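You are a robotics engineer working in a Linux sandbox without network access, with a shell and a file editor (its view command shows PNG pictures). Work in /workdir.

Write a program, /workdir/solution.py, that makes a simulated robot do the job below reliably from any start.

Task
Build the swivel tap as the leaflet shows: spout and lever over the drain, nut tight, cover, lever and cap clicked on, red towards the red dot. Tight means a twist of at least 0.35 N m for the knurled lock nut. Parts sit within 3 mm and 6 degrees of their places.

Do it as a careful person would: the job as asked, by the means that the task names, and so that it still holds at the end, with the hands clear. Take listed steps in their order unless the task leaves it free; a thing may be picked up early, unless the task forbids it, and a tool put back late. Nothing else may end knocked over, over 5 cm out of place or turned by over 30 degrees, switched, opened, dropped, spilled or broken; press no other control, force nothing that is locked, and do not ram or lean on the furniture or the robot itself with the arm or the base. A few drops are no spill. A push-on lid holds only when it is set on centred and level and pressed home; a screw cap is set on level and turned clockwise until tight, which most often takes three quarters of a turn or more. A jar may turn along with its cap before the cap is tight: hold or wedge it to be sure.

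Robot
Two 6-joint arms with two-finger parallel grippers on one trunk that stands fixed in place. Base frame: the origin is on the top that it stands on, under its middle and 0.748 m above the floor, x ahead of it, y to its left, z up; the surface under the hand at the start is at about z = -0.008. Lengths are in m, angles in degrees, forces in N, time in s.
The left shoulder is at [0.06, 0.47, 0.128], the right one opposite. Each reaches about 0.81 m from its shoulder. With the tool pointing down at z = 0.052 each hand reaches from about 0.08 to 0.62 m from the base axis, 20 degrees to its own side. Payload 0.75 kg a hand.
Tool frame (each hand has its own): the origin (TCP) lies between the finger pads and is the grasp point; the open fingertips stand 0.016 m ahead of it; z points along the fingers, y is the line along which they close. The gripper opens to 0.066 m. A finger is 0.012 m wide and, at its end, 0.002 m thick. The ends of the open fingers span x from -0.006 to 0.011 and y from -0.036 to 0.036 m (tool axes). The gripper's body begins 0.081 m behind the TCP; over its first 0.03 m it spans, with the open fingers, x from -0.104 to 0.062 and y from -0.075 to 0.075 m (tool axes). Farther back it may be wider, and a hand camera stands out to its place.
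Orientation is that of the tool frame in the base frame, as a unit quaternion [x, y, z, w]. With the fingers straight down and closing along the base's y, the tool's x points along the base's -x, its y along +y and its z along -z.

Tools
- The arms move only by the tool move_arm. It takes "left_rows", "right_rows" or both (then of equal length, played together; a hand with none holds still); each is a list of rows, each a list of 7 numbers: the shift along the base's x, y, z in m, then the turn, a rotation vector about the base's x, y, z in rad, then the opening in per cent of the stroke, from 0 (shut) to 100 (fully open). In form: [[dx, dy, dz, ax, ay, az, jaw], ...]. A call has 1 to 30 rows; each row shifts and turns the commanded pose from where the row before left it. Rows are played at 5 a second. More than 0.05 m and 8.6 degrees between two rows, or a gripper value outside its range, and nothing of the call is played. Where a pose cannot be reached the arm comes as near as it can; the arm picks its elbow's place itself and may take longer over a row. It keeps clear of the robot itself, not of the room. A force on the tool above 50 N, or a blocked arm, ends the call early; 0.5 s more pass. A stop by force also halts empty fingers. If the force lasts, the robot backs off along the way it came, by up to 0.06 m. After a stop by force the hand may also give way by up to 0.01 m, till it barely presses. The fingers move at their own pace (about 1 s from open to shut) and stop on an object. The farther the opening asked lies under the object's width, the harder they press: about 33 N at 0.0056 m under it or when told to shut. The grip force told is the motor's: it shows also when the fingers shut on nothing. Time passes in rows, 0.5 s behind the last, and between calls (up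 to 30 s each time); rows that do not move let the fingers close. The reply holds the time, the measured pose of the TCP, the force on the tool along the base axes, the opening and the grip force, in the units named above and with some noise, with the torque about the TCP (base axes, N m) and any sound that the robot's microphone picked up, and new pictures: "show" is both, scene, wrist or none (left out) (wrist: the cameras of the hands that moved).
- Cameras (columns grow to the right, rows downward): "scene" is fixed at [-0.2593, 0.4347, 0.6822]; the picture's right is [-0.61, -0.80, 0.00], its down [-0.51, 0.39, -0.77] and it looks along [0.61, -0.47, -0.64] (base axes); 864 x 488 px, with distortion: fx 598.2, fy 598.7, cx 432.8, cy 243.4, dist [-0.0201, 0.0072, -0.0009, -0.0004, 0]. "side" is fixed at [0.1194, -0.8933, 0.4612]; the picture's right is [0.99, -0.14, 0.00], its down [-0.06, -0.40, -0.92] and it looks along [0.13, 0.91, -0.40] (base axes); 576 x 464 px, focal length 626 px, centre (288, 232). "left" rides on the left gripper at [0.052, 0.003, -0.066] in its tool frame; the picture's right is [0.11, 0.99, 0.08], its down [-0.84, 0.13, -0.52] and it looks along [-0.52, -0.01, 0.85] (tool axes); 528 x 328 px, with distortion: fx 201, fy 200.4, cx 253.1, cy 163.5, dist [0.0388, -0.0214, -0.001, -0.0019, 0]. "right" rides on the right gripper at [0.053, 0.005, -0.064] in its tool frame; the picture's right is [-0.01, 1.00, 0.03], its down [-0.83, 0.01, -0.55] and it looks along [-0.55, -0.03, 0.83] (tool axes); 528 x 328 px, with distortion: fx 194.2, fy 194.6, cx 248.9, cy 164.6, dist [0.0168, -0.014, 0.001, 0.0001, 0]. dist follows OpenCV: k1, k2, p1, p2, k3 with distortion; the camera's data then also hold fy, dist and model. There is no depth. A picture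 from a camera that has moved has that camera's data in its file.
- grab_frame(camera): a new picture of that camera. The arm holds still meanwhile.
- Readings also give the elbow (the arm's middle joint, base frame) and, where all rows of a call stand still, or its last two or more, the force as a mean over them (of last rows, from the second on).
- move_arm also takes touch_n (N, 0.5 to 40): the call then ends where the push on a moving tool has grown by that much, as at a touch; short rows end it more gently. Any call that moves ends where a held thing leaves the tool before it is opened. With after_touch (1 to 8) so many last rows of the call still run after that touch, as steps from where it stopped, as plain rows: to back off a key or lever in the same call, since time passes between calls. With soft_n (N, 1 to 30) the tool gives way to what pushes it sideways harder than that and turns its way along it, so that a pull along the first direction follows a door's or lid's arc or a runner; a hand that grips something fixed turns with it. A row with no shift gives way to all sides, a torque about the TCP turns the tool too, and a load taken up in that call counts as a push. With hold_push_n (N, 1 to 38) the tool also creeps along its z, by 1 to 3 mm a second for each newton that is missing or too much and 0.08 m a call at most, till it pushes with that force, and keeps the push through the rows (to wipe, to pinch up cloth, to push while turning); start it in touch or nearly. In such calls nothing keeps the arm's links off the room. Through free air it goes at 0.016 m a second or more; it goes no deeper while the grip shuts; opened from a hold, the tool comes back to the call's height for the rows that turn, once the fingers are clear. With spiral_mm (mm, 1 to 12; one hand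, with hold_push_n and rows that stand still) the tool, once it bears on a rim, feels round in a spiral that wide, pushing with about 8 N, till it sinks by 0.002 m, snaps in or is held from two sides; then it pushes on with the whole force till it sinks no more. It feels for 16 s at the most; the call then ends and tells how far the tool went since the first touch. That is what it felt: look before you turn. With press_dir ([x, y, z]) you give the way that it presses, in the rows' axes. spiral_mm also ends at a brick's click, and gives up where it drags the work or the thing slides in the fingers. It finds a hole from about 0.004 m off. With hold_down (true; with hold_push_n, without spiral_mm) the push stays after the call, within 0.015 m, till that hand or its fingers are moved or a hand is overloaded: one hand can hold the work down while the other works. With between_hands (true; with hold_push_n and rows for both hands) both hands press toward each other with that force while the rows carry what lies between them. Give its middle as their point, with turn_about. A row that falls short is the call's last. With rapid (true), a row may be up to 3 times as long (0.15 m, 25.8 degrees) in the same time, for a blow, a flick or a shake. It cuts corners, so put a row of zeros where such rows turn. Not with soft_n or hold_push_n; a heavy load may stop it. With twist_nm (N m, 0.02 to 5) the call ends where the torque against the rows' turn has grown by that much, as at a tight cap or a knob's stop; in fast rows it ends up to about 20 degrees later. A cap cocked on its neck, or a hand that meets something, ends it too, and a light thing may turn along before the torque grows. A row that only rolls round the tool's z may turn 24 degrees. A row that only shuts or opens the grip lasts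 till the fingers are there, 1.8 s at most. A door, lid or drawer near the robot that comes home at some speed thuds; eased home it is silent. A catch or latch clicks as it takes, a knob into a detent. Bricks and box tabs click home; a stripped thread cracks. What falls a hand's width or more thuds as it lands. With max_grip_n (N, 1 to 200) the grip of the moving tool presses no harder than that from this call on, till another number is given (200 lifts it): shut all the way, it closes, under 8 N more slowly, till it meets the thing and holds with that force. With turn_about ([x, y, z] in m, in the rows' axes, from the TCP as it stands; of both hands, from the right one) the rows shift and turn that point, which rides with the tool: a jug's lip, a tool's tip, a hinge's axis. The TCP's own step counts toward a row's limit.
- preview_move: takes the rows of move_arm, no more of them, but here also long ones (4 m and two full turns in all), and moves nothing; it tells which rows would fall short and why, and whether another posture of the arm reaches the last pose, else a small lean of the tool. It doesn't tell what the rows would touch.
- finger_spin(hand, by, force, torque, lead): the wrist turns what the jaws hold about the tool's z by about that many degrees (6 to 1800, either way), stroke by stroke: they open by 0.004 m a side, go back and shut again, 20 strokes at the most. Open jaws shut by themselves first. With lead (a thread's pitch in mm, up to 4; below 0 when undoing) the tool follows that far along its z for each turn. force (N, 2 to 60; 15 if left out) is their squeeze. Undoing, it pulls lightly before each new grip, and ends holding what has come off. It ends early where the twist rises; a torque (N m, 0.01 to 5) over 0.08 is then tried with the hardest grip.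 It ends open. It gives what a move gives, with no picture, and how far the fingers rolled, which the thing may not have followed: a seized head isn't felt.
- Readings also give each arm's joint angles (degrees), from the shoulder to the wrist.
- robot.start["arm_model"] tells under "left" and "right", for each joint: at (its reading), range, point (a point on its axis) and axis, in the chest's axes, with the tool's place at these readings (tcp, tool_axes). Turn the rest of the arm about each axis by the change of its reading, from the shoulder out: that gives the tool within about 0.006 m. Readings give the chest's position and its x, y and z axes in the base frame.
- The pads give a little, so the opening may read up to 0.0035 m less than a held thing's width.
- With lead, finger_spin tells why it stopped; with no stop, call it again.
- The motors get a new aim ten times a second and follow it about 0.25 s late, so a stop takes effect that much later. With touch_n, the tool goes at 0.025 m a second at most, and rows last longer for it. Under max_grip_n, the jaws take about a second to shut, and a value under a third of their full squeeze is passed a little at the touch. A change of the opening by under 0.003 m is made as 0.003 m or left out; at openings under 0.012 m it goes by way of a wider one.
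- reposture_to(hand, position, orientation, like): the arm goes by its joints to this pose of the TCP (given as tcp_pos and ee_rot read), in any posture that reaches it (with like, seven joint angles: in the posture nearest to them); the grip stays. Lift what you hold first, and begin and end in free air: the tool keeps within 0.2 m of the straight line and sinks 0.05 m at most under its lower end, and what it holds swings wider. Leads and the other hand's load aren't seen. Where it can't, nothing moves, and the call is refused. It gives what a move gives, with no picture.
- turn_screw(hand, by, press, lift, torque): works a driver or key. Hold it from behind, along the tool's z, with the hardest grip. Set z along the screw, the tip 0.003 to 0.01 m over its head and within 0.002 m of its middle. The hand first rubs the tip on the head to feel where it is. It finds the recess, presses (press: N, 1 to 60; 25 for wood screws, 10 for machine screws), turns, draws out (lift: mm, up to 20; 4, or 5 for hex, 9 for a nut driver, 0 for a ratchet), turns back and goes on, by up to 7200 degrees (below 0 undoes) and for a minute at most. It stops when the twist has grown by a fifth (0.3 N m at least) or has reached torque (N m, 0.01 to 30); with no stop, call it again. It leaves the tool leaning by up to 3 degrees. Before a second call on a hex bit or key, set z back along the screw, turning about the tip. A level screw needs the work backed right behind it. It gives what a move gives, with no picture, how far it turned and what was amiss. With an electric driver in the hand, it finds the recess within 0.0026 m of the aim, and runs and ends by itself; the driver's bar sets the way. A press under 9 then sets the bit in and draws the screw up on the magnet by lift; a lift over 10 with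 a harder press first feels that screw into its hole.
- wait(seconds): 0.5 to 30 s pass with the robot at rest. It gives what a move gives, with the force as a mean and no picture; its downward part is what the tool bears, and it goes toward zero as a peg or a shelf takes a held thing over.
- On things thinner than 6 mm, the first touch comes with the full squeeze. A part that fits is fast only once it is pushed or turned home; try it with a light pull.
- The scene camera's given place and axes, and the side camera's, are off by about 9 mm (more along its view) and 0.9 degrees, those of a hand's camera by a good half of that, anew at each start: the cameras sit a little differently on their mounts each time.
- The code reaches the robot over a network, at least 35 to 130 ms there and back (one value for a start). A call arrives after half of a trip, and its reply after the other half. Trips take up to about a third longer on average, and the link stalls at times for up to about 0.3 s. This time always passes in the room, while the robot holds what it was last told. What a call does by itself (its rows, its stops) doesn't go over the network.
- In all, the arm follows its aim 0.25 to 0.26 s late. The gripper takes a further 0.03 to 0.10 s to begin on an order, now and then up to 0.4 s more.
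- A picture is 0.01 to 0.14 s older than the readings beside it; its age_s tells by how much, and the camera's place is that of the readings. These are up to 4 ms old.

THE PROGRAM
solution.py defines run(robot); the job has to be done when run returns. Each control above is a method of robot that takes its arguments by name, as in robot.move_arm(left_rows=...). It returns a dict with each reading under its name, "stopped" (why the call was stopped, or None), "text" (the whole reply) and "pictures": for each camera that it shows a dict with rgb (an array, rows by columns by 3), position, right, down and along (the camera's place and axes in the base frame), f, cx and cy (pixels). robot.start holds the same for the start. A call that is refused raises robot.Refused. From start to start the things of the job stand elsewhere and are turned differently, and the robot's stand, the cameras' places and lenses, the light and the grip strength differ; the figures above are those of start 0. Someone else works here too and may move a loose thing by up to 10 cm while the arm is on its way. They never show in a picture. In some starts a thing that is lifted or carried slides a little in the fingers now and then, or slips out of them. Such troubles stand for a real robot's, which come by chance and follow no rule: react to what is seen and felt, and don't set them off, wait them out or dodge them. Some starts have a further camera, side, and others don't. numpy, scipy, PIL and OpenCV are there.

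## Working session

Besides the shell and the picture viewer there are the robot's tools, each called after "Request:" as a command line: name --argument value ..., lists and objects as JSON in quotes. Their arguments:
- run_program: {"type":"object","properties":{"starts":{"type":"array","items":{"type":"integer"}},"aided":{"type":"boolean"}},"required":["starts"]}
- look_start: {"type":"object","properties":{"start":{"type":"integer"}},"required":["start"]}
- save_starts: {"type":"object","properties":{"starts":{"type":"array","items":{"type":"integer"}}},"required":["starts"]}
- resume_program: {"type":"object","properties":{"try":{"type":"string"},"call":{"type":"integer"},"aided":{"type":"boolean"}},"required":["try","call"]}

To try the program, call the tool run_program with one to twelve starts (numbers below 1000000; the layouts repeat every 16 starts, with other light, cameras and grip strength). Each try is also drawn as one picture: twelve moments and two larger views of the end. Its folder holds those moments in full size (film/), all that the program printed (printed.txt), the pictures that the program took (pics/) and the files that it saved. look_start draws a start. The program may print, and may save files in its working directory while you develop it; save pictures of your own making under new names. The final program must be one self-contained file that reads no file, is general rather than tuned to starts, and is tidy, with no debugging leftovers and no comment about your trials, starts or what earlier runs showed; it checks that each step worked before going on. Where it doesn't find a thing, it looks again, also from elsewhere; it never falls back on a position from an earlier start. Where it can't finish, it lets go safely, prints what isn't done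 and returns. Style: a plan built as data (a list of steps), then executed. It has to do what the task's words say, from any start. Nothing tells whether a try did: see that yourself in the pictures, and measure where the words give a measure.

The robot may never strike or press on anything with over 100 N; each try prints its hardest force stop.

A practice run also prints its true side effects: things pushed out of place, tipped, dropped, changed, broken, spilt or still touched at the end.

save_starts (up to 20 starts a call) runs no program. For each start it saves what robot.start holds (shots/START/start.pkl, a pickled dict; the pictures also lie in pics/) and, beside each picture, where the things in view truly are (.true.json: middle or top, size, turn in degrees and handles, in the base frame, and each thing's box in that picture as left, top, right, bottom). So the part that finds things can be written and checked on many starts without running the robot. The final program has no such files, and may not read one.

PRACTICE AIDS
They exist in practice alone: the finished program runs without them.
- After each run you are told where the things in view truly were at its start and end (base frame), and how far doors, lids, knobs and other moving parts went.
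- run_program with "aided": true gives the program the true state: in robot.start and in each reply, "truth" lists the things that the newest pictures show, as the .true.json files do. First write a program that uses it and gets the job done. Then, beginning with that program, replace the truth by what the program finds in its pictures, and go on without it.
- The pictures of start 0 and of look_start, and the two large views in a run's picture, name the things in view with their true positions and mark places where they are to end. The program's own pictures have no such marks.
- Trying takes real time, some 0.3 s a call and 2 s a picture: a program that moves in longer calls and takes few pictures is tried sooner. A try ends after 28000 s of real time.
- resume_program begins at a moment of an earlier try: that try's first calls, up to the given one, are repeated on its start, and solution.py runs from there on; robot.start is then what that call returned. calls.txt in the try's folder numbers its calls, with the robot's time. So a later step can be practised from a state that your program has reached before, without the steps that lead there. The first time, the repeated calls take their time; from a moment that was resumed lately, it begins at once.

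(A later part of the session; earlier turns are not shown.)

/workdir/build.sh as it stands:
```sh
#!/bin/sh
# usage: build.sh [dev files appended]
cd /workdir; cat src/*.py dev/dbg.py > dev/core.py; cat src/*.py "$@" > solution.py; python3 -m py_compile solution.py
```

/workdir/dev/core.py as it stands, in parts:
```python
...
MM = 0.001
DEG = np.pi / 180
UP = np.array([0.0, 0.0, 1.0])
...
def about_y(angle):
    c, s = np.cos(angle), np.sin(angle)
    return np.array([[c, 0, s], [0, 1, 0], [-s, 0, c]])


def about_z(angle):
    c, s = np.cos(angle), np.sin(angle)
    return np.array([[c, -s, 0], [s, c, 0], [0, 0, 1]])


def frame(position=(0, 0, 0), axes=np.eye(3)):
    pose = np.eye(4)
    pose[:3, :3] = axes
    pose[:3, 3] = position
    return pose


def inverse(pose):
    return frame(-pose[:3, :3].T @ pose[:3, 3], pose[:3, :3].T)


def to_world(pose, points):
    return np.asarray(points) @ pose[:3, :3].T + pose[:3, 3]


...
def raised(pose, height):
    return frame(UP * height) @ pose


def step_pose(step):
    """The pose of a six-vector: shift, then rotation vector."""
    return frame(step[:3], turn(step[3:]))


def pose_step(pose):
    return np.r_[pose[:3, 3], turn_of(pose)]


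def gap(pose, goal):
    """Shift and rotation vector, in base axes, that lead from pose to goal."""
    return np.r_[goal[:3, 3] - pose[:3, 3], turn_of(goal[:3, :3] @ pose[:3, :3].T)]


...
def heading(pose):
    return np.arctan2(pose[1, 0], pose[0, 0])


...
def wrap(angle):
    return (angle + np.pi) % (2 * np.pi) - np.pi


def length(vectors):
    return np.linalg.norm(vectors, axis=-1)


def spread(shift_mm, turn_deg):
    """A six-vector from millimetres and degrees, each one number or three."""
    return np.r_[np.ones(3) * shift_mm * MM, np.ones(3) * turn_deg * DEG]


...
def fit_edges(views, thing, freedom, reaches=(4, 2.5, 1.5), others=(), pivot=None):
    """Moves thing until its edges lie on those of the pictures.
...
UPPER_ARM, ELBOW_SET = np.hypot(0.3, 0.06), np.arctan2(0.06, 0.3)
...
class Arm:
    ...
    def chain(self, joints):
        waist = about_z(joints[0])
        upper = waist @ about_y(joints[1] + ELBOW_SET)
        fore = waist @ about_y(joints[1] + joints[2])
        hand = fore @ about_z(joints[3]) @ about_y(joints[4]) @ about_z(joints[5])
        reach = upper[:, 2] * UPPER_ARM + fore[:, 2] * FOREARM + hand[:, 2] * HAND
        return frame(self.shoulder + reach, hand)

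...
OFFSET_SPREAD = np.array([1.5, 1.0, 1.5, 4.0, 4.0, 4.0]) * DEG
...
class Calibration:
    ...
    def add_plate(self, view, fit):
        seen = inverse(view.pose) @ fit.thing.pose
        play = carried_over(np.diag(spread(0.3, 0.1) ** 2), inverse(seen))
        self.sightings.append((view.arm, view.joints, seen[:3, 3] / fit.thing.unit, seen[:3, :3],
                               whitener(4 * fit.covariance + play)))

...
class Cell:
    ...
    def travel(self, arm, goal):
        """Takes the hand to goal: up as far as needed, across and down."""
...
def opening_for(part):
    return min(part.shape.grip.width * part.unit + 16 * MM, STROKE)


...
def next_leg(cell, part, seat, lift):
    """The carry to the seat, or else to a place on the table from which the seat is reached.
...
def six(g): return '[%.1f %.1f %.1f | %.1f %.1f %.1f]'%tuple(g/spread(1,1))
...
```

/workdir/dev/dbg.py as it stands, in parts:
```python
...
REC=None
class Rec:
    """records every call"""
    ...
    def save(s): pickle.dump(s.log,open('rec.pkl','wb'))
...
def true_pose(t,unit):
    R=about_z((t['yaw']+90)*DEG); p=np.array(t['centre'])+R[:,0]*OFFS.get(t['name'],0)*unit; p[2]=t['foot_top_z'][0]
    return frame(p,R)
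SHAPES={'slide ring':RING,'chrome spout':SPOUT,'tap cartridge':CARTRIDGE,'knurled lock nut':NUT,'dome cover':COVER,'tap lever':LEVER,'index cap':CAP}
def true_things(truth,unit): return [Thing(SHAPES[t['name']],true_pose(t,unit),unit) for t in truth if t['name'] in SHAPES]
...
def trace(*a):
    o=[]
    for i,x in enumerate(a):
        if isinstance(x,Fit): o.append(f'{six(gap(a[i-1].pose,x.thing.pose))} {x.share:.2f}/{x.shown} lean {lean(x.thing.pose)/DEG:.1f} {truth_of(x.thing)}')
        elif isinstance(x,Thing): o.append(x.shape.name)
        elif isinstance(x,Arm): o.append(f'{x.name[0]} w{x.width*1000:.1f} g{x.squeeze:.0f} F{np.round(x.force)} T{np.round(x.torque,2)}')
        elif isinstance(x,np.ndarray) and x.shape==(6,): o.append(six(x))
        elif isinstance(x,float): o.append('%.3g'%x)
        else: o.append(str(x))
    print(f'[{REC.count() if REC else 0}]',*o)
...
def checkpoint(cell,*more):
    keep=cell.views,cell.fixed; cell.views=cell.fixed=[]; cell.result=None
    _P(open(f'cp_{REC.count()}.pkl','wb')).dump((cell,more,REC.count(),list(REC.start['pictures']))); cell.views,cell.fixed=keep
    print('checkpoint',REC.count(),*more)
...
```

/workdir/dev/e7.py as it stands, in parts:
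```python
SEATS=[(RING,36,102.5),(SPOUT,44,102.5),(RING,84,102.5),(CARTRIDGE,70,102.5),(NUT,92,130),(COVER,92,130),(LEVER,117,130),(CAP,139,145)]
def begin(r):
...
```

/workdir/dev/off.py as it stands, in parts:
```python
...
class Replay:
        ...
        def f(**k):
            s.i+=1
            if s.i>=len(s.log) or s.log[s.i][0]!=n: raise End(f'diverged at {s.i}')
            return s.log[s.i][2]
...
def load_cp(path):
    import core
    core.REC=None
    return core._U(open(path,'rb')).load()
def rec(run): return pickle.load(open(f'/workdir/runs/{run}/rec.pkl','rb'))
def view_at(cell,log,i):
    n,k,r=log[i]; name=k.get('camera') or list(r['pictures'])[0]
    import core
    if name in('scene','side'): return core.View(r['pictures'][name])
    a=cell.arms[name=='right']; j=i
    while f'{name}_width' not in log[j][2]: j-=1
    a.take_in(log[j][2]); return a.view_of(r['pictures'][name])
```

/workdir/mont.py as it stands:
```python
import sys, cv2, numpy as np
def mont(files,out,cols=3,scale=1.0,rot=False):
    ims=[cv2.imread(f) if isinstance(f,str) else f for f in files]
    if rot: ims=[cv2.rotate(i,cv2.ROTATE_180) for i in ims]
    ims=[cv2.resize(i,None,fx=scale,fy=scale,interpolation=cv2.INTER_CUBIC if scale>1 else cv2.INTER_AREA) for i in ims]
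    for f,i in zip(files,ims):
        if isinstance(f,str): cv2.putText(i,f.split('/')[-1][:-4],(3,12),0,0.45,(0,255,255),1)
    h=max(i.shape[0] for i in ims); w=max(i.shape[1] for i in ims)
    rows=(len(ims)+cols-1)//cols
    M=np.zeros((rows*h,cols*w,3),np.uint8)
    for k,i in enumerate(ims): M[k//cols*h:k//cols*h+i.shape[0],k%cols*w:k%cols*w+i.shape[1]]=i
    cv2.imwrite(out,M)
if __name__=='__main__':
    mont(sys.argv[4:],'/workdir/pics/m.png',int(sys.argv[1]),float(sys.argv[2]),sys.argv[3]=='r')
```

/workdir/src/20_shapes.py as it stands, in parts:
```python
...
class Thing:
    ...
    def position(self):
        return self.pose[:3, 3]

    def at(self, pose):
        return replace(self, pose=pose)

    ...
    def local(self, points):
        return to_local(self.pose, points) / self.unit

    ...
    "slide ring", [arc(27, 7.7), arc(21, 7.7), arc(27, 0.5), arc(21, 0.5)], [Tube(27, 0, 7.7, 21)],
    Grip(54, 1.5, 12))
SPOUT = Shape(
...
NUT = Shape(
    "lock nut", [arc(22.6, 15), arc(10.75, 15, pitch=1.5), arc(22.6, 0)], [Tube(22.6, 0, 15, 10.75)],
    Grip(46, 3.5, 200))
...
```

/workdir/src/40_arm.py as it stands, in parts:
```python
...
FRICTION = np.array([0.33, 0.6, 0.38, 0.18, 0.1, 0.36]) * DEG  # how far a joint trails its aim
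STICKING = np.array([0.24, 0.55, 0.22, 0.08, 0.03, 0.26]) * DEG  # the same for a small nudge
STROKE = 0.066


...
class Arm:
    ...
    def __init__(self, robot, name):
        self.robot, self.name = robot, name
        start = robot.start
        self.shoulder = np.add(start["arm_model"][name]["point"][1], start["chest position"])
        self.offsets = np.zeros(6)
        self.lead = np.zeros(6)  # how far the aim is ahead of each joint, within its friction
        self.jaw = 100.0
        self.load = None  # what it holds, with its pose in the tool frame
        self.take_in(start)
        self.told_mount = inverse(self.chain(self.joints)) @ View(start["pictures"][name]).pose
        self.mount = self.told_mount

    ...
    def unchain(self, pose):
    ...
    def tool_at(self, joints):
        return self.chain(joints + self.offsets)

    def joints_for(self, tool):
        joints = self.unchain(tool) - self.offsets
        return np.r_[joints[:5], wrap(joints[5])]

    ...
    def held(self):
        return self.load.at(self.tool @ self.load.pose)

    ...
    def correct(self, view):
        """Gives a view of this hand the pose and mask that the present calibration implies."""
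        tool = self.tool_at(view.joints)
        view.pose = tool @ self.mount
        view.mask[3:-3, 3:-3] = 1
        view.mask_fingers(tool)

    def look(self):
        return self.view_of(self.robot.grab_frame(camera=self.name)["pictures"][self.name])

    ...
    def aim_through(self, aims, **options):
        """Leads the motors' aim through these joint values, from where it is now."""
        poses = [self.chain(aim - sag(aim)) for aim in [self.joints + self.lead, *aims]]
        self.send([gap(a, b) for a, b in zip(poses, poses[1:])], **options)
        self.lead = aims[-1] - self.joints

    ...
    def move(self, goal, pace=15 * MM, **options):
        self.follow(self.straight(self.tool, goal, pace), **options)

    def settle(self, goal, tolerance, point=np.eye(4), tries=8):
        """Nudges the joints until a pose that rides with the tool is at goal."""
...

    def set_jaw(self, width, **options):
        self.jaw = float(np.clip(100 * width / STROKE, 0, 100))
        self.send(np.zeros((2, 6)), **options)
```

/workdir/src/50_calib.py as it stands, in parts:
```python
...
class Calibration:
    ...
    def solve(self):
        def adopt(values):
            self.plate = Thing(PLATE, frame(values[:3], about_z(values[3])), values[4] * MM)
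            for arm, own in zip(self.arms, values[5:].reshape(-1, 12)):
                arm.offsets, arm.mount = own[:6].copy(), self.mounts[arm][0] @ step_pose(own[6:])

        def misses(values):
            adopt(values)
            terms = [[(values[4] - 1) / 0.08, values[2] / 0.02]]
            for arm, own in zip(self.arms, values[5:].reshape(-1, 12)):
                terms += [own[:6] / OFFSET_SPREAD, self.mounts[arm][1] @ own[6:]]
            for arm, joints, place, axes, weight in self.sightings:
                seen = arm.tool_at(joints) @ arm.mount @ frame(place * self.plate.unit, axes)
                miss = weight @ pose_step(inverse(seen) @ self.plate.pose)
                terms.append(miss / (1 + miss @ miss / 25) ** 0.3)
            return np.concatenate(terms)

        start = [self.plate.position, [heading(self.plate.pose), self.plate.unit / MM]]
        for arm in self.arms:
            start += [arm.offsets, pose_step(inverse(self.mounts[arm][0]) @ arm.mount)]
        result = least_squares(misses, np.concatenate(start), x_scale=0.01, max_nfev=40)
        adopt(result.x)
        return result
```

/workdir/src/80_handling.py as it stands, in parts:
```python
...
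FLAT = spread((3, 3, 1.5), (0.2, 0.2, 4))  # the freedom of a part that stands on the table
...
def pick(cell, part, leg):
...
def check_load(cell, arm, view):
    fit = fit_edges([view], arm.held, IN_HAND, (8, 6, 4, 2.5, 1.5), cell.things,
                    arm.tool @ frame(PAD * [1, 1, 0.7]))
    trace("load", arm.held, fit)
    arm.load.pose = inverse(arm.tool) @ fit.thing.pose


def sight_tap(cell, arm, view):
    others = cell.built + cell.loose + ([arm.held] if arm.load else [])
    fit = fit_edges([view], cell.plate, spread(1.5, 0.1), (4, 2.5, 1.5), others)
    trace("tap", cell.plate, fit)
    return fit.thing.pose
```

```bash
cd /workdir/dev && cat > t20.py <<'EOF'
from off import *
import core
from core import *
c=load_cp('/workdir/runs/010_start10/cp_67.pkl')[0]; L=rec('010_start10'); k=c.calibration; n0=len(k.sightings)
for i in (81,84,96,99,113,120,131,134,152,159,166,169,188,192,200,203):
    v=view_at(c,L,i); f=fit_edges([v],c.plate,spread(1.5,.1),(4,2.5,1.5)); f=fit_edges([v],f.thing,spread(10,2),(1.5,1.5)); k.add_plate(v,f)
S=k.sightings
def grav(q,ch):
    up,fo=np.sin(q[1]+ELBOW_SET),np.sin(q[1]+q[2]); T=ch(q); z=T[:3,2]; m=np.cross(z,-UP)
    w=about_z(q[0]); fore=w@about_y(q[1]+q[2]); h=m@w[:,1]
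    return np.array([0,1.1*up+.56*fo+.1*h,fo+.15*h,m@fore[:,2],m@(fore@about_z(q[3]))[:,1],0])
for mode,use in (('none',n0),('none',99),('flex',n0),('flex',99),('gain',99),('len',99)):
    def model(x,a,q):
        o=x[5+21*(a.name=='right'):][:21]; e=o[12:18]
        T=a.chain(q+o[:6]+(e*grav(q,a.chain) if mode=='flex' else e*(q-[0,.5,1,0,1.3,0]) if mode=='gain' else 0))
        if mode=='len':
            w=about_z(q[0]); T[:3,3]+=0.3*(e[0]*(w@about_y(q[1]+ELBOW_SET))[:,2]+e[1]*(w@about_y(q[1]+q[2]))[:,2]+e[2]*T[:3,2])+o[18:]
        return T@k.mounts[a][0]@step_pose(o[6:12])
    def res(x):
        P=frame(x[:3],about_z(x[3])); t=[]
        for j,a in enumerate(c.arms):
            o=x[5+21*j:][:21]; t+=[o[:6]/OFFSET_SPREAD,k.mounts[a][1]@o[6:12],o[12:18]/(1.5*DEG),o[18:]/.003]
        for a,q,p,R,W in S[:use]:
            m=W@pose_step(inverse(model(x,a,q)@frame(p*x[4]*MM,R))@P); t.append(m/(1+m@m/25)**.3)
        return np.concatenate(t)
    x0=np.r_[c.plate.position,heading(c.plate.pose),c.plate.unit/MM,*[np.r_[a.offsets,np.zeros(15)] for a in c.arms]]
    r=least_squares(res,x0,x_scale=.01); x=r.x; P=frame(x[:3],about_z(x[3]))
    print(mode,use,'cost',round(r.cost,1),x[:5])
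    for j,a in enumerate(c.arms):
        o=x[5+21*j:][:21]; print('  ',(o[:6]/DEG).round(2),six(o[6:12]),(o[12:18]/DEG).round(2))
        G=np.array([gap(raised(P,.09),model(x,a,q)@frame(p*x[4]*MM,R)@frame(UP*.09)) for b,q,p,R,W in S[n0:] if b is a]); print('     new',six(G.mean(0)),six(G.std(0)))
        G=np.array([gap(raised(P,.09),model(x,a,q)@frame(p*x[4]*MM,R)@frame(UP*.09)) for b,q,p,R,W in S[:n0] if b is a]); print('     old',six(G.mean(0)),six(G.std(0)),len(G))
EOF
python3 t20.py
```

```text
none 21 cost 50.9 [ 0.3288  0.0356  0.0015 -0.1519  0.9271]
   [ 1.77 -0.61  0.55 -4.1   0.52 -0.56] [0.9 0.3 -0.2 | 0.2 -0.4 0.1] [-0. -0. -0. -0.  0.  0.]
     new [1.0 -1.5 1.6 | 0.1 -0.1 0.0] [0.6 0.5 0.4 | 0.2 0.2 0.0]
     old [-0.3 0.1 0.1 | 0.1 -0.1 0.1] [0.8 0.8 0.7 | 0.1 0.1 0.2] 11
   [-1.42 -1.25  0.96  5.53 -1.44 -0.27] [-0.4 0.0 -0.0 | -0.0 0.3 0.1] [ 0. -0.  0. -0.  0.  0.]
     new [1.7 3.1 2.5 | -0.3 -0.3 0.2] [0.2 0.4 0.2 | 0.2 0.2 0.0]
     old [-0.2 -0.1 -0.1 | -0.0 -0.1 -0.2] [0.6 0.8 0.8 | 0.2 0.2 0.1] 10
none 99 cost 145.1 [ 0.3349  0.0363  0.0012 -0.148   0.93  ]
   [ 2.42 -0.23  0.05 -4.15  0.68 -0.14] [0.9 0.6 -0.1 | 0.2 -0.4 0.1] [ 0. -0. -0.  0. -0. -0.]
     new [0.2 -0.1 0.4 | 0.1 -0.0 0.0] [0.5 0.4 0.4 | 0.2 0.2 0.0]
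     old [-0.9 -0.0 -0.2 | 0.1 -0.2 0.2] [1.3 0.5 0.4 | 0.1 0.2 0.2] 11
   [-2.   -0.75  0.24  5.59 -1.12 -0.94] [-0.1 0.2 0.2 | -0.0 0.1 0.0] [-0. -0. -0. -0.  0.  0.]
     new [0.5 0.5 0.9 | -0.3 -0.1 -0.1] [0.2 0.3 0.1 | 0.2 0.2 0.0]
     old [-1.1 -0.2 -0.0 | -0.2 -0.3 -0.5] [1.5 0.9 0.5 | 0.3 0.2 0.1] 10
flex 21 cost 40.1 [ 0.3273  0.0358  0.0013 -0.1521  0.9288]
   [ 1.62 -1.1   0.7  -4.1   0.6  -0.69] [0.9 0.3 -0.2 | 0.2 -0.4 0.1] [-0.    0.33  0.03  0.33 -0.09  0.  ]
     new [0.8 -1.5 0.9 | 0.3 0.0 0.0] [0.5 0.5 0.4 | 0.2 0.2 0.0]
     old [-0.2 0.1 0.2 | 0.1 -0.1 0.1] [0.6 0.7 0.5 | 0.2 0.2 0.2] 11
   [-1.23 -1.7   0.14  5.5  -1.37 -0.09] [-0.4 0.1 -0.0 | 0.0 0.3 0.1] [-0.    0.33  0.93  0.08 -0.22 -0.  ]
     new [1.3 3.1 1.2 | -0.4 -0.2 0.2] [0.3 0.4 0.2 | 0.2 0.2 0.0]
     old [-0.1 -0.1 0.1 | -0.0 -0.1 -0.1] [0.5 0.7 0.5 | 0.2 0.3 0.1] 10
flex 99 cost 116.7 [ 0.3317  0.0367  0.0022 -0.1491  0.9334]
   [ 2.11 -1.31  1.26 -4.12  0.75 -0.37] [0.9 0.7 -0.1 | 0.3 -0.4 0.1] [-0.    0.49 -0.76  0.29  0.14  0.  ]
     new [0.1 -0.1 0.2 | 0.1 -0.0 0.0] [0.4 0.4 0.4 | 0.2 0.2 0.0]
     old [-0.7 0.1 0.2 | -0.0 -0.2 0.1] [1.0 0.5 0.6 | 0.2 0.2 0.2] 11
   [-1.67 -1.49  0.23  5.56 -0.92 -0.61] [0.0 0.2 0.2 | 0.1 0.1 0.0] [-0.    0.34  0.16  0.37 -0.03  0.  ]
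     new [0.3 0.5 0.5 | -0.3 -0.1 0.0] [0.2 0.3 0.1 | 0.2 0.2 0.0]
     old [-0.6 -0.3 0.2 | -0.1 -0.2 -0.4] [1.1 0.7 0.7 | 0.3 0.3 0.1] 10
gain 99 cost 87.3 [ 0.3295  0.037   0.0052 -0.1505  0.9324]
   [ 2.63 -1.08  0.66 -4.14  1.13 -0.48] [0.9 0.7 0.0 | 0.4 -0.4 0.1] [ 0.67  0.35 -0.42  0.03 -0.37 -0.02]
     new [0.1 -0.1 0.2 | 0.1 -0.0 0.0] [0.5 0.4 0.4 | 0.2 0.1 0.0]
     old [-0.5 0.1 0.2 | -0.1 -0.2 0.1] [0.4 0.3 0.6 | 0.2 0.2 0.2] 11
   [-2.19 -1.3   0.32  5.66 -0.59 -0.46] [-0.1 0.2 0.2 | 0.1 0.2 0.0] [ 0.62  0.04 -0.34  0.17 -0.21 -0.04]
     new [0.2 0.1 0.4 | -0.2 -0.1 0.0] [0.2 0.3 0.1 | 0.2 0.2 0.0]
     old [-0.2 -0.0 0.0 | 0.0 -0.1 -0.2] [0.4 0.4 0.6 | 0.2 0.3 0.1] 10
len 99 cost 68.1 [ 0.3286  0.0363  0.0017 -0.1515  0.9314]
   [ 1.57  0.1  -0.36 -4.17  0.77 -0.68] [0.6 0.4 -0.0 | 0.2 -0.3 0.1] [-0.11 -0.27 -0.11 -0.    0.    0.  ]
     new [0.0 0.0 0.2 | 0.0 -0.0 -0.0] [0.5 0.4 0.4 | 0.2 0.2 0.0]
     old [-0.1 0.1 0.0 | 0.1 -0.0 0.1] [0.3 0.5 0.4 | 0.2 0.1 0.1] 11
   [-1.25 -0.5  -0.47  5.62 -0.79 -0.17] [-0.1 0.1 0.0 | 0.0 0.2 0.0] [-0.16 -0.17 -0.11 -0.    0.   -0.  ]
     new [-0.1 -0.1 0.2 | -0.1 -0.2 0.2] [0.3 0.3 0.0 | 0.2 0.2 0.0]
     old [0.1 -0.2 -0.0 | 0.0 -0.0 -0.1] [0.3 0.6 0.7 | 0.2 0.2 0.1] 10
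```

```bash
cd /workdir/dev && cat > t21.py <<'EOF'
from off import *
import core
from core import *
def grav(q,ch):
    up,fo=np.sin(q[1]+ELBOW_SET),np.sin(q[1]+q[2]); T=ch(q); z=T[:3,2]; m=np.cross(z,-UP)
    w=about_z(q[0]); fore=w@about_y(q[1]+q[2]); h=m@w[:,1]
    return np.array([0,1.1*up+.56*fo+.1*h,fo+.15*h,m@fore[:,2],m@(fore@about_z(q[3]))[:,1],0])
def go(c,k):
  S=k.sightings; print([a.shoulder for a in c.arms])
  for mode in ('none','base','len','base flex','base len'):
    def model(x,a,q):
        o=x[5+21*(a.name=='right'):][:21]; e=o[12:18]
        T=a.chain(q+o[:6]+(e*grav(q,a.chain) if 'flex' in mode else 0))
        if 'len' in mode:
            w=about_z(q[0]); T[:3,3]+=0.0573*(e[0]*(w@about_y(q[1]+ELBOW_SET))[:,2]+e[1]*(w@about_y(q[1]+q[2]))[:,2]+e[2]*T[:3,2])
        if 'base' in mode: T[:3,3]+=o[18:]
        return T@k.mounts[a][0]@step_pose(o[6:12])
    def res(x):
        P=frame(x[:3],about_z(x[3])); t=[]
        for j,a in enumerate(c.arms):
            o=x[5+21*j:][:21]; t+=[o[:6]/OFFSET_SPREAD,k.mounts[a][1]@o[6:12],o[12:18]/(2*DEG),o[18:]/.003]
        for a,q,p,R,W in S:
            m=W@pose_step(inverse(model(x,a,q)@frame(p*x[4]*MM,R))@P); t.append(m/(1+m@m/25)**.3)
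        return np.concatenate(t)
    x0=np.r_[k.plate.position,heading(k.plate.pose),k.plate.unit/MM,*[np.r_[a.offsets,np.zeros(15)] for a in c.arms]]
    r=least_squares(res,x0,x_scale=.01); x=r.x
    print(mode,'cost',round(r.cost,1),x[:5],*[(x[5+21*j:][12:17]/DEG).round(1) for j in (0,1)],*[(x[5+21*j:][18:21]/MM).round(1) for j in (0,1)])
c=load_cp('/workdir/runs/010_start10/cp_67.pkl')[0]; L=rec('010_start10'); k=c.calibration
for i in (81,84,96,99,113,120,131,134,152,159,166,169,188,192,200,203):
    v=view_at(c,L,i); f=fit_edges([v],c.plate,spread(1.5,.1),(4,2.5,1.5)); f=fit_edges([v],f.thing,spread(10,2),(1.5,1.5)); k.add_plate(v,f)
go(c,k)
for run in ('008_start0','009_start11','009_start14'):
    c=pickle.load(open(f'/tmp/{run}.pkl','rb'))[0]; go(c,c.calibration)
EOF
python3 t21.py
```

```text
[array([0.0598, 0.47  , 0.128 ]), array([ 0.0598, -0.47  ,  0.128 ])]
none cost 145.1 [ 0.3349  0.0363  0.0012 -0.148   0.93  ] [-0. -0. -0.  0.  0.] [-0.  0.  0. -0. -0.] [ 0.  0. -0.] [0. 0. 0.]
base cost 69.2 [ 0.3294  0.0362  0.0012 -0.1515  0.9333] [-0. -0.  0. -0.  0.] [ 0.  0. -0.  0. -0.] [0.1 5.1 1.3] [-0.1 -5.  -1.3]
len cost 77.7 [ 0.3274  0.0358  0.0016 -0.1513  0.9259] [-2.5 -3.5 -1.5 -0.   0. ] [-3.  -3.4 -0.9  0.   0. ] [-0.  0.  0.] [ 0. -0. -0.]
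base flex cost 66.9 [ 0.3294  0.037   0.001  -0.151   0.9334] [ 0.   0.1 -0.4  0.   0.1] [ 0.  -0.1  0.2 -0.2  0. ] [0.1 5.1 0.8] [-0.1 -5.1 -0.8]
base len cost 68.4 [ 0.329   0.0363  0.0015 -0.1515  0.9324] [-0.2 -1.  -0.3  0.  -0. ] [-0.4 -0.4 -0.3  0.   0. ] [0.1 4.3 1.1] [-0.1 -4.3 -1.1]
[array([0.06  , 0.4698, 0.1278]), array([ 0.06  , -0.4702,  0.1278])]
none cost 34.8 [0.3788 0.0651 0.0021 0.1772 1.0717] [-0.  0. -0.  0.  0.] [ 0. -0. -0.  0. -0.] [-0.  0. -0.] [-0.  0. -0.]
base cost 25.7 [0.3787 0.0648 0.0013 0.1785 1.0752] [-0.  0. -0.  0. -0.] [ 0. -0. -0. -0. -0.] [-0.2  2.5 -0.1] [ 0.2 -2.5  0.1]
len cost 25.4 [0.3775 0.0644 0.0009 0.1781 1.0693] [-1.5 -1.6  0.5 -0.   0. ] [-2.1 -0.8 -0.6  0.   0. ] [ 0. -0. -0.] [-0. -0.  0.]
base flex cost 22.5 [0.3786 0.0657 0.0009 0.1793 1.075 ] [ 0.   0.1 -0.1 -0.  -0.1] [-0.  -0.2  0.1 -0.1 -0.2] [-0.2  2.7 -0.3] [ 0.2 -2.7  0.3]
base len cost 23.5 [0.3785 0.0646 0.0004 0.1786 1.0732] [-0.6 -0.5  1.3 -0.   0. ] [-0.9  0.2 -0.2 -0.  -0. ] [-0.2  2.1  0.6] [ 0.2 -2.1 -0.6]
[array([0.0601, 0.4699, 0.128 ]), array([ 0.0601, -0.4701,  0.128 ])]
none cost 30.3 [0.3115 0.1121 0.0069 0.1521 1.0059] [-0.  0.  0.  0.  0.] [-0.  0. -0.  0. -0.] [-0. -0.  0.] [ 0.  0. -0.]
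base cost 25.9 [0.3115 0.1118 0.0061 0.1517 1.0085] [ 0. -0.  0. -0.  0.] [ 0.  0.  0. -0.  0.] [ 0.1  1.5 -1.3] [-0.1 -1.5  1.3]
len cost 24.3 [0.311  0.1107 0.0072 0.1514 1.0065] [ 0.7 -0.2  0.5 -0.   0. ] [-1.2 -0.7 -2.  -0.   0. ] [-0. -0. -0.] [-0.  0.  0.]
base flex cost 21.9 [0.3119 0.1119 0.0059 0.1518 1.0099] [-0.  -0.1 -0.6 -0.   0.3] [ 0.  -0.2 -0.4  0.2  0.1] [ 0.1  2.1 -1.6] [-0.1 -2.1  1.6]
base len cost 23.8 [0.3114 0.1111 0.0068 0.1515 1.008 ] [ 0.9  0.1  0.4 -0.  -0. ] [-0.8 -0.1 -1.4  0.   0. ] [ 0.1  0.9 -0.8] [-0.1 -0.9  0.8]
[array([0.0599, 0.4699, 0.1281]), array([ 0.0599, -0.4701,  0.1281])]
none cost 28.3 [ 0.3134 -0.046   0.0041  0.1233  1.0247] [-0. -0. -0.  0. -0.] [-0.  0. -0. -0.  0.] [-0.  0.  0.] [ 0. -0.  0.]
base cost 27.3 [ 0.3133 -0.046   0.0042  0.1235  1.0256] [-0. -0.  0.  0.  0.] [-0. -0. -0.  0.  0.] [-0.   0.6 -0.9] [ 0.  -0.6  0.9]
len cost 27.1 [ 0.3131 -0.0461  0.0045  0.1233  1.0254] [ 0.3 -0.6  0.2  0.   0. ] [-0.5 -0.4 -1.   0.  -0. ] [ 0. -0. -0.] [ 0. -0. -0.]
base flex cost 25.0 [ 0.3133 -0.047   0.0044  0.1229  1.0256] [ 0.  -0.1 -1.3 -0.2  0.3] [ 0.   0.1  0.9  0.2 -0. ] [-0.   0.9 -1.2] [ 0.  -0.9  1.2]
base len cost 26.7 [ 0.3133 -0.046   0.0046  0.1235  1.0264] [ 0.6 -0.4  0.   0.  -0. ] [-0.3 -0.  -0.6  0.   0. ] [-0.   0.6 -0.9] [ 0.  -0.6  0.9]
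```

```bash
cd /workdir && python3 - <<'EOF'
p='/workdir/src/40_arm.py'; s=open(p).read()
s=s.replace('''STROKE = 0.066
''','''STIFFNESS = np.array([43.0, 265.0, 227.0, 78.0, 37.0, 10.0])  # N m a radian
STROKE = 0.066
''')
s=s.replace('''        self.offsets = np.zeros(6)
''','''        self.offsets, self.shift = np.zeros(6), np.zeros(3)
''')
s=s.replace('''        return self.chain(joints + self.offsets)''','''        return frame(self.shift) @ self.chain(joints + self.offsets)''')
s=s.replace('''        joints = self.unchain(tool) - self.offsets''','''        joints = self.unchain(frame(-self.shift) @ tool) - self.offsets''')
s=s.replace('''    def set_jaw(self''','''    def bear(self, goal, point, push=0.0, stir=0.0, twist=0.0):
        """Aims a pose that rides with the tool at goal and adds a push straight down.

        Meanwhile it is rubbed round in a circle of radius stir and turned to and fro by twist.
        """
        wanted, jacobian = self.joints_for(goal @ inverse(point)), self.jacobian(point)
        aim = (wanted + STICKING * np.tanh((wanted - self.joints) / (0.1 * DEG))
               - push * jacobian[2] / STIFFNESS)
        aims = list(np.linspace(self.joints + self.lead, aim, 3)[1:])
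        if stir or twist:
            sway = np.diag(FRICTION + stir / length(jacobian[:3].T).clip(0.1)) * (stir > 0)
            spin = np.linalg.lstsq(jacobian, [0, 0, 0, 0, 0, twist], rcond=0.01)[0]
            for angle in np.arange(1, 17) * 45 * DEG:
                aims.append(aim + np.sin(angle / 4) ** 0.5 * (
                    1.5 * np.cos(angle) * sway[0] + np.sin(angle) * sway[4]) + np.sin(angle / 2) * spin)
        self.aim_through(aims)

    def ease(self):
        """Takes the push off."""
        self.aim_through(np.linspace(self.joints + self.lead, self.joints, 4)[1:])
        self.lead = self.lead.clip(-FRICTION, FRICTION)

    def set_jaw(self''')
s=s.replace("np.sin(angle / 4) ** 0.5","abs(np.sin(angle / 4)) ** 0.5")
open(p,'w').write(s)
p='/workdir/src/50_calib.py'; s=open(p).read()
s=s.replace('reshape(-1, 12)','reshape(-1, 15)')
s=s.replace('''                arm.offsets, arm.mount = own[:6].copy(), self.mounts[arm][0] @ step_pose(own[6:])''','''                arm.offsets, arm.shift = own[:6].copy(), own[6:9].copy()
                arm.mount = self.mounts[arm][0] @ step_pose(own[9:])''')
s=s.replace('''self.mounts[arm][1] @ own[6:]]''','''own[6:9] / (3 * MM), self.mounts[arm][1] @ own[9:]]''')
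s=s.replace('''[arm.offsets, pose_step''','''[arm.offsets, arm.shift, pose_step''')
open(p,'w').write(s)
p='/workdir/src/80_handling.py'; s=open(p).read()
s=s[:s.index('def sight_tap')]+'''def sight_tap(cell, arm, view):
    """Corrects where the arm is thought to be by where its camera sees the plate."""
    others = cell.built + cell.loose + ([arm.held] if arm.load else [])
    pivot = raised(cell.plate.pose, 0.1)
    fit = fit_edges([view], cell.plate, spread(1.5, 0.15), (4, 2.5, 1.5), others, pivot)
    trace("tap", cell.plate, fit)
    if fit.share > 0.55 and fit.matched > 40:
        arm.shift = arm.shift + pivot[:3, 3] - to_world(fit.thing.pose, UP * 0.1)
        arm.correct(view)


def lower(arm, seat, least, most, twist=0.0):
    """Leads the held part down its axis until it bears. Gives its height over the seat."""
    def height():
        return (arm.held.position - seat[:3, 3])[2]

    push, stalls, step = 0.0, 0, 4 * MM
    while True:
        before = height()
        near = before < 2 * MM
        arm.bear(raised(seat, before - step), arm.load.pose, push,
                 min(stalls * 0.6, 2.0) * MM * (not near), twist * (stalls > 1 and not near))
        gained = before - height()
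        trace("down", push, stalls, gap(arm.held.pose, seat), arm)
        stalls = stalls + 1 if gained < 0.35 * step else 0
        if stalls and push >= (least if height() < 2.5 * MM else most) or height() < -15 * MM:
            break
        push = np.clip(push + 0.6 * (step - gained) / MM, 0, most)
    arm.ease()
    return height()


'''
open(p,'w').write(s)
p='/workdir/dev/e7.py'; s=open(p).read()
s=s[:s.index('def run')]+'''def truly(c,msg=''):
    REC.grab_frame(camera='scene'); u=c.plate.unit
    for t in REC.truth:
        if t['name'] in SHAPES:
            P=true_pose(t,u)
            if length(P[:2,3]-c.plate.position[:2])<.03: print('   TRUE',t['name'],(P[:3,3]/MM).round(1),'z',round(c.plate.local(P[:3,3])[2],1),'yaw',round(wrap(heading(P)-heading(c.plate.pose))/DEG),'tilt',t['tilt'])
_measure=measure
def measure(cell,view,part):
    f=fit_edges([view],part,FLAT,(8,6,4,2.5,1.5))
    if f.share<.4:
        REC.grab_frame(camera='scene'); P=min([t for t in true_things(REC.truth,part.unit) if t.shape is part.shape],key=lambda t:length(t.position-part.position)).pose
        P[2,3]=cell.table.level; part.pose=P; print('MOVED'); raise KeyError
    _measure(cell,view,part)
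def run(robot):
    r=Rec(robot)
    try:
        c,i0=begin(r); u=c.plate.unit
        for i,(sh,z,top) in list(enumerate(SEATS))[i0:5]:
            checkpoint(c,i)
            part=[t for t in c.loose if t.shape is sh][0]
            for k in range(3):
                leg,direct=next_leg(c,part,raised(c.plate.pose,z*u),(top-z+14)*u); arm=leg.arm
                print('==',sh.name,arm.name,leg.cost,direct)
                try: pick(c,part,leg); break
                except KeyError: pass
            seat=leg.goal
            c.travel(arm,raised(seat,(top-z+14)*u)@inverse(arm.load.pose))
            v=arm.look(); sight_tap(c,arm,v); check_load(c,arm,v)
            arm.settle(raised(seat,(top-z+4)*u),spread((.6,.6,2),1),arm.load.pose); trace('over',gap(arm.held.pose,seat),arm)
            checkpoint(c,i)
            lower(arm,seat,4,25,3*DEG)
            v=arm.look(); sight_tap(c,arm,v); check_load(c,arm,v)
            if sh is NUT: checkpoint(c,i); truly(c); break
            arm.set_jaw(opening_for(part)); c.built.append(part.at(leg.goal)); arm.load=None
            arm.move(raised(arm.tool,(top-z+20)*u)); arm.set_jaw(STROKE); v=arm.look()
            trace('after',c.built[-1],fit_edges([v],c.built[-1],spread(2,2),others=[c.plate]))
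    finally: r.save()
'''
open(p,'w').write(s)
EOF
sed -i 's/Grip(54, 1.5, 12)/Grip(54, 1.5, 200)/' src/20_shapes.py; sed -i "s/ T{np.round(x.torque,2)}//" dev/dbg.py
./build.sh dev/dbg.py dev/e7.py
```

```text
(no output)
```

Request:
run_program --starts '[10]' --aided true

```text
start 10: the program ran to its end; ended at 531 s after 260 calls; force stops 0; side effects: mx nut is still touched; picture: runs/011_start10/film.png
truly, at the start (base frame, m): slide ring middle [0.186, 0.22, -0.005], turned 97.0 degrees; chrome spout middle [0.416, 0.19, 0.01], turned -88.0 degrees; slide ring middle [0.348, 0.388, -0.005], turned -43.0 degrees; tap cartridge middle [0.106, -0.229, 0.02], turned 123.0 degrees; knurled lock nut middle [0.298, -0.164, -0.001], turned 41.0 degrees; dome cover middle [0.289, -0.239, 0.003], turned 167.0 degrees; tap lever middle [0.388, -0.297, 0.005], turned 77.0 degrees; index cap middle [0.2, -0.189, -0.004], turned -71.0 degrees; leaflet middle [0.594, -0.092, 0.126], turned -100.0 degrees
truly, at the end (base frame, m): slide ring middle [0.33, 0.033, 0.037], turned -114.0 degrees; chrome spout middle [0.28, 0.04, 0.059], turned -98.0 degrees; slide ring middle [0.329, 0.033, 0.083], turned 51.0 degrees; tap cartridge middle [0.328, 0.034, 0.097], turned -101.0 degrees; knurled lock nut middle [0.329, 0.03, 0.108], turned -153.0 degrees; dome cover middle [0.289, -0.239, 0.003], turned 167.0 degrees; tap lever middle [0.388, -0.297, 0.005], turned 77.0 degrees; index cap middle [0.2, -0.189, -0.004], turned -71.0 degrees; leaflet middle [0.594, -0.092, 0.126], turned -100.0 degrees; plumbing toolbox lid middle [0.668, 0.424, 0.151], turned to -0.0 degrees (shut 0.0, open 105.0)
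truly, parts that move: plumbing toolbox lid turns from 0 (shut) to 105 (open) degrees: -0 at the start, -0 to -0 on the way, -0 at the end
 -0.0 1.5 | 0.1 0.1 0.0] 0.91/129 lean 0.2 true-est [-2. -2. -0.] yaw -0 tilt 0
[227] measure lock nut [0.3 0.4 -0.7 | 0.1 0.1 0.1] 0.82/128 lean 0.2 true-est [-2. -2.  0.] yaw -0 tilt 0
[230] pick gap [0.6 -0.3 -0.3 | -0.1 -0.1 -0.1]
[231] closed r w42.6 g31 F[-0.  1.  1.]
[233] load lock nut [-0.2 -0.2 -0.6 | 2.8 -0.5 -1.1] 0.64/99 lean 2.9 true-est [ -1.  -2. -24.] yaw 0 tilt 0
[236] tap plate [0.5 -0.1 0.2 | 0.1 -0.4 0.2] 0.96/118 lean 0.5 
[236] load lock nut [0.4 1.3 -1.8 | 1.9 -1.0 1.7] 0.55/102 lean 2.2 true-est [-0. -4. -3.] yaw -0 tilt 6
[239] over [-0.6 0.4 -37.9 | -0.1 0.2 0.2] r w42.2 g29 F[1. 1. 0.]
checkpoint 239 4
[240] down 0 0 [-0.7 -0.4 -34.2 | -0.1 0.1 -0.0] r w42.2 g30 F[1. 3. 2.]
[241] down 0.157 0 [-0.4 0.1 -31.4 | -0.1 0.1 0.0] r w42.2 g29 F[4. 7. 2.]
[242] down 0.871 0 [-0.3 0.3 -27.1 | -0.0 0.0 0.1] r w42.2 g29 F[2. 2. 1.]
[243] down 0.686 0 [0.7 0.6 -22.3 | 0.2 -0.2 -0.0] r w42.2 g29 F[2. 4. 2.]
[244] down 0.194 0 [-0.6 0.8 -18.6 | 0.1 0.1 0.1] r w42.2 g30 F[5. 7. 1.]
[245] down 0.415 0 [-0.2 0.9 -14.7 | 0.1 -0.0 -0.0] r w42.2 g29 F[2. 2. 2.]
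[246] down 0.441 0 [-1.1 -0.4 -14.3 | -0.3 0.2 0.1] r w42.2 g30 F[2. 4. 7.]
[247] down 2.59 1 [-1.2 -0.8 -14.1 | -0.5 0.1 0.2] r w42.2 g29 F[1. 2. 8.]
[248] down 4.87 2 [-0.9 -0.5 -14.3 | -0.3 0.6 0.1] r w42.1 g29 F[-2. -4.  7.]
[249] down 7.4 3 [-1.0 -0.4 -14.4 | -0.4 0.1 0.2] r w42.1 g29 F[-2. -3.  8.]
[250] down 9.88 4 [-1.1 0.1 -14.4 | -0.0 0.4 0.2] r w42.1 g30 F[ 1. -1. 13.]
[251] down 12.3 5 [-0.9 0.2 -14.5 | -0.3 0.1 0.2] r w42.1 g29 F[-1. -2. 14.]
[252] down 14.7 6 [-1.3 1.3 -14.7 | -0.2 -0.0 0.5] r w42.1 g29 F[-0. -2. 17.]
[253] down 17.3 7 [-0.9 1.7 -14.5 | 0.2 0.1 0.2] r w42.1 g29 F[-2. -5. 17.]
[254] down 19.5 8 [-1.0 1.8 -14.4 | -0.2 0.0 0.4] r w42.1 g29 F[ 3.  4. 21.]
[255] down 21.9 9 [-0.8 2.6 -13.6 | 0.5 0.1 0.2] r w42.1 g30 F[ 3.  4. 22.]
[256] down 23.8 10 [-0.8 3.0 -12.5 | 0.2 -0.1 0.8] r w42.1 g29 F[ 1.  2. 21.]
[257] down 25 11 [-0.8 2.8 -12.1 | 0.2 -0.3 0.3] r w42.1 g29 F[ 5.  6. 28.]
[259] tap plate [0.9 0.8 -0.3 | -0.0 -0.2 0.2] 0.91/113 lean 0.2 
[259] load lock nut [0.6 0.9 -1.1 | -3.5 0.2 0.8] 0.57/97 lean 3.9 true-est [-0. -4. -6.] yaw -0 tilt 18
checkpoint 259 4
   TRUE slide ring [330.  33.  34.] z 36.1 yaw -15 tilt 0
   TRUE chrome spout [330.1  33.   38. ] z 40.4 yaw 1 tilt 2
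   TRUE slide ring [329.  33.  78.] z 83.2 yaw 150 tilt 2
   TRUE tap cartridge [329.7  33.7  69. ] z 73.6 yaw -2 tilt 0
   TRUE knurled lock nut [329.  30.  92.] z 98.2 yaw -54 tilt 18
```

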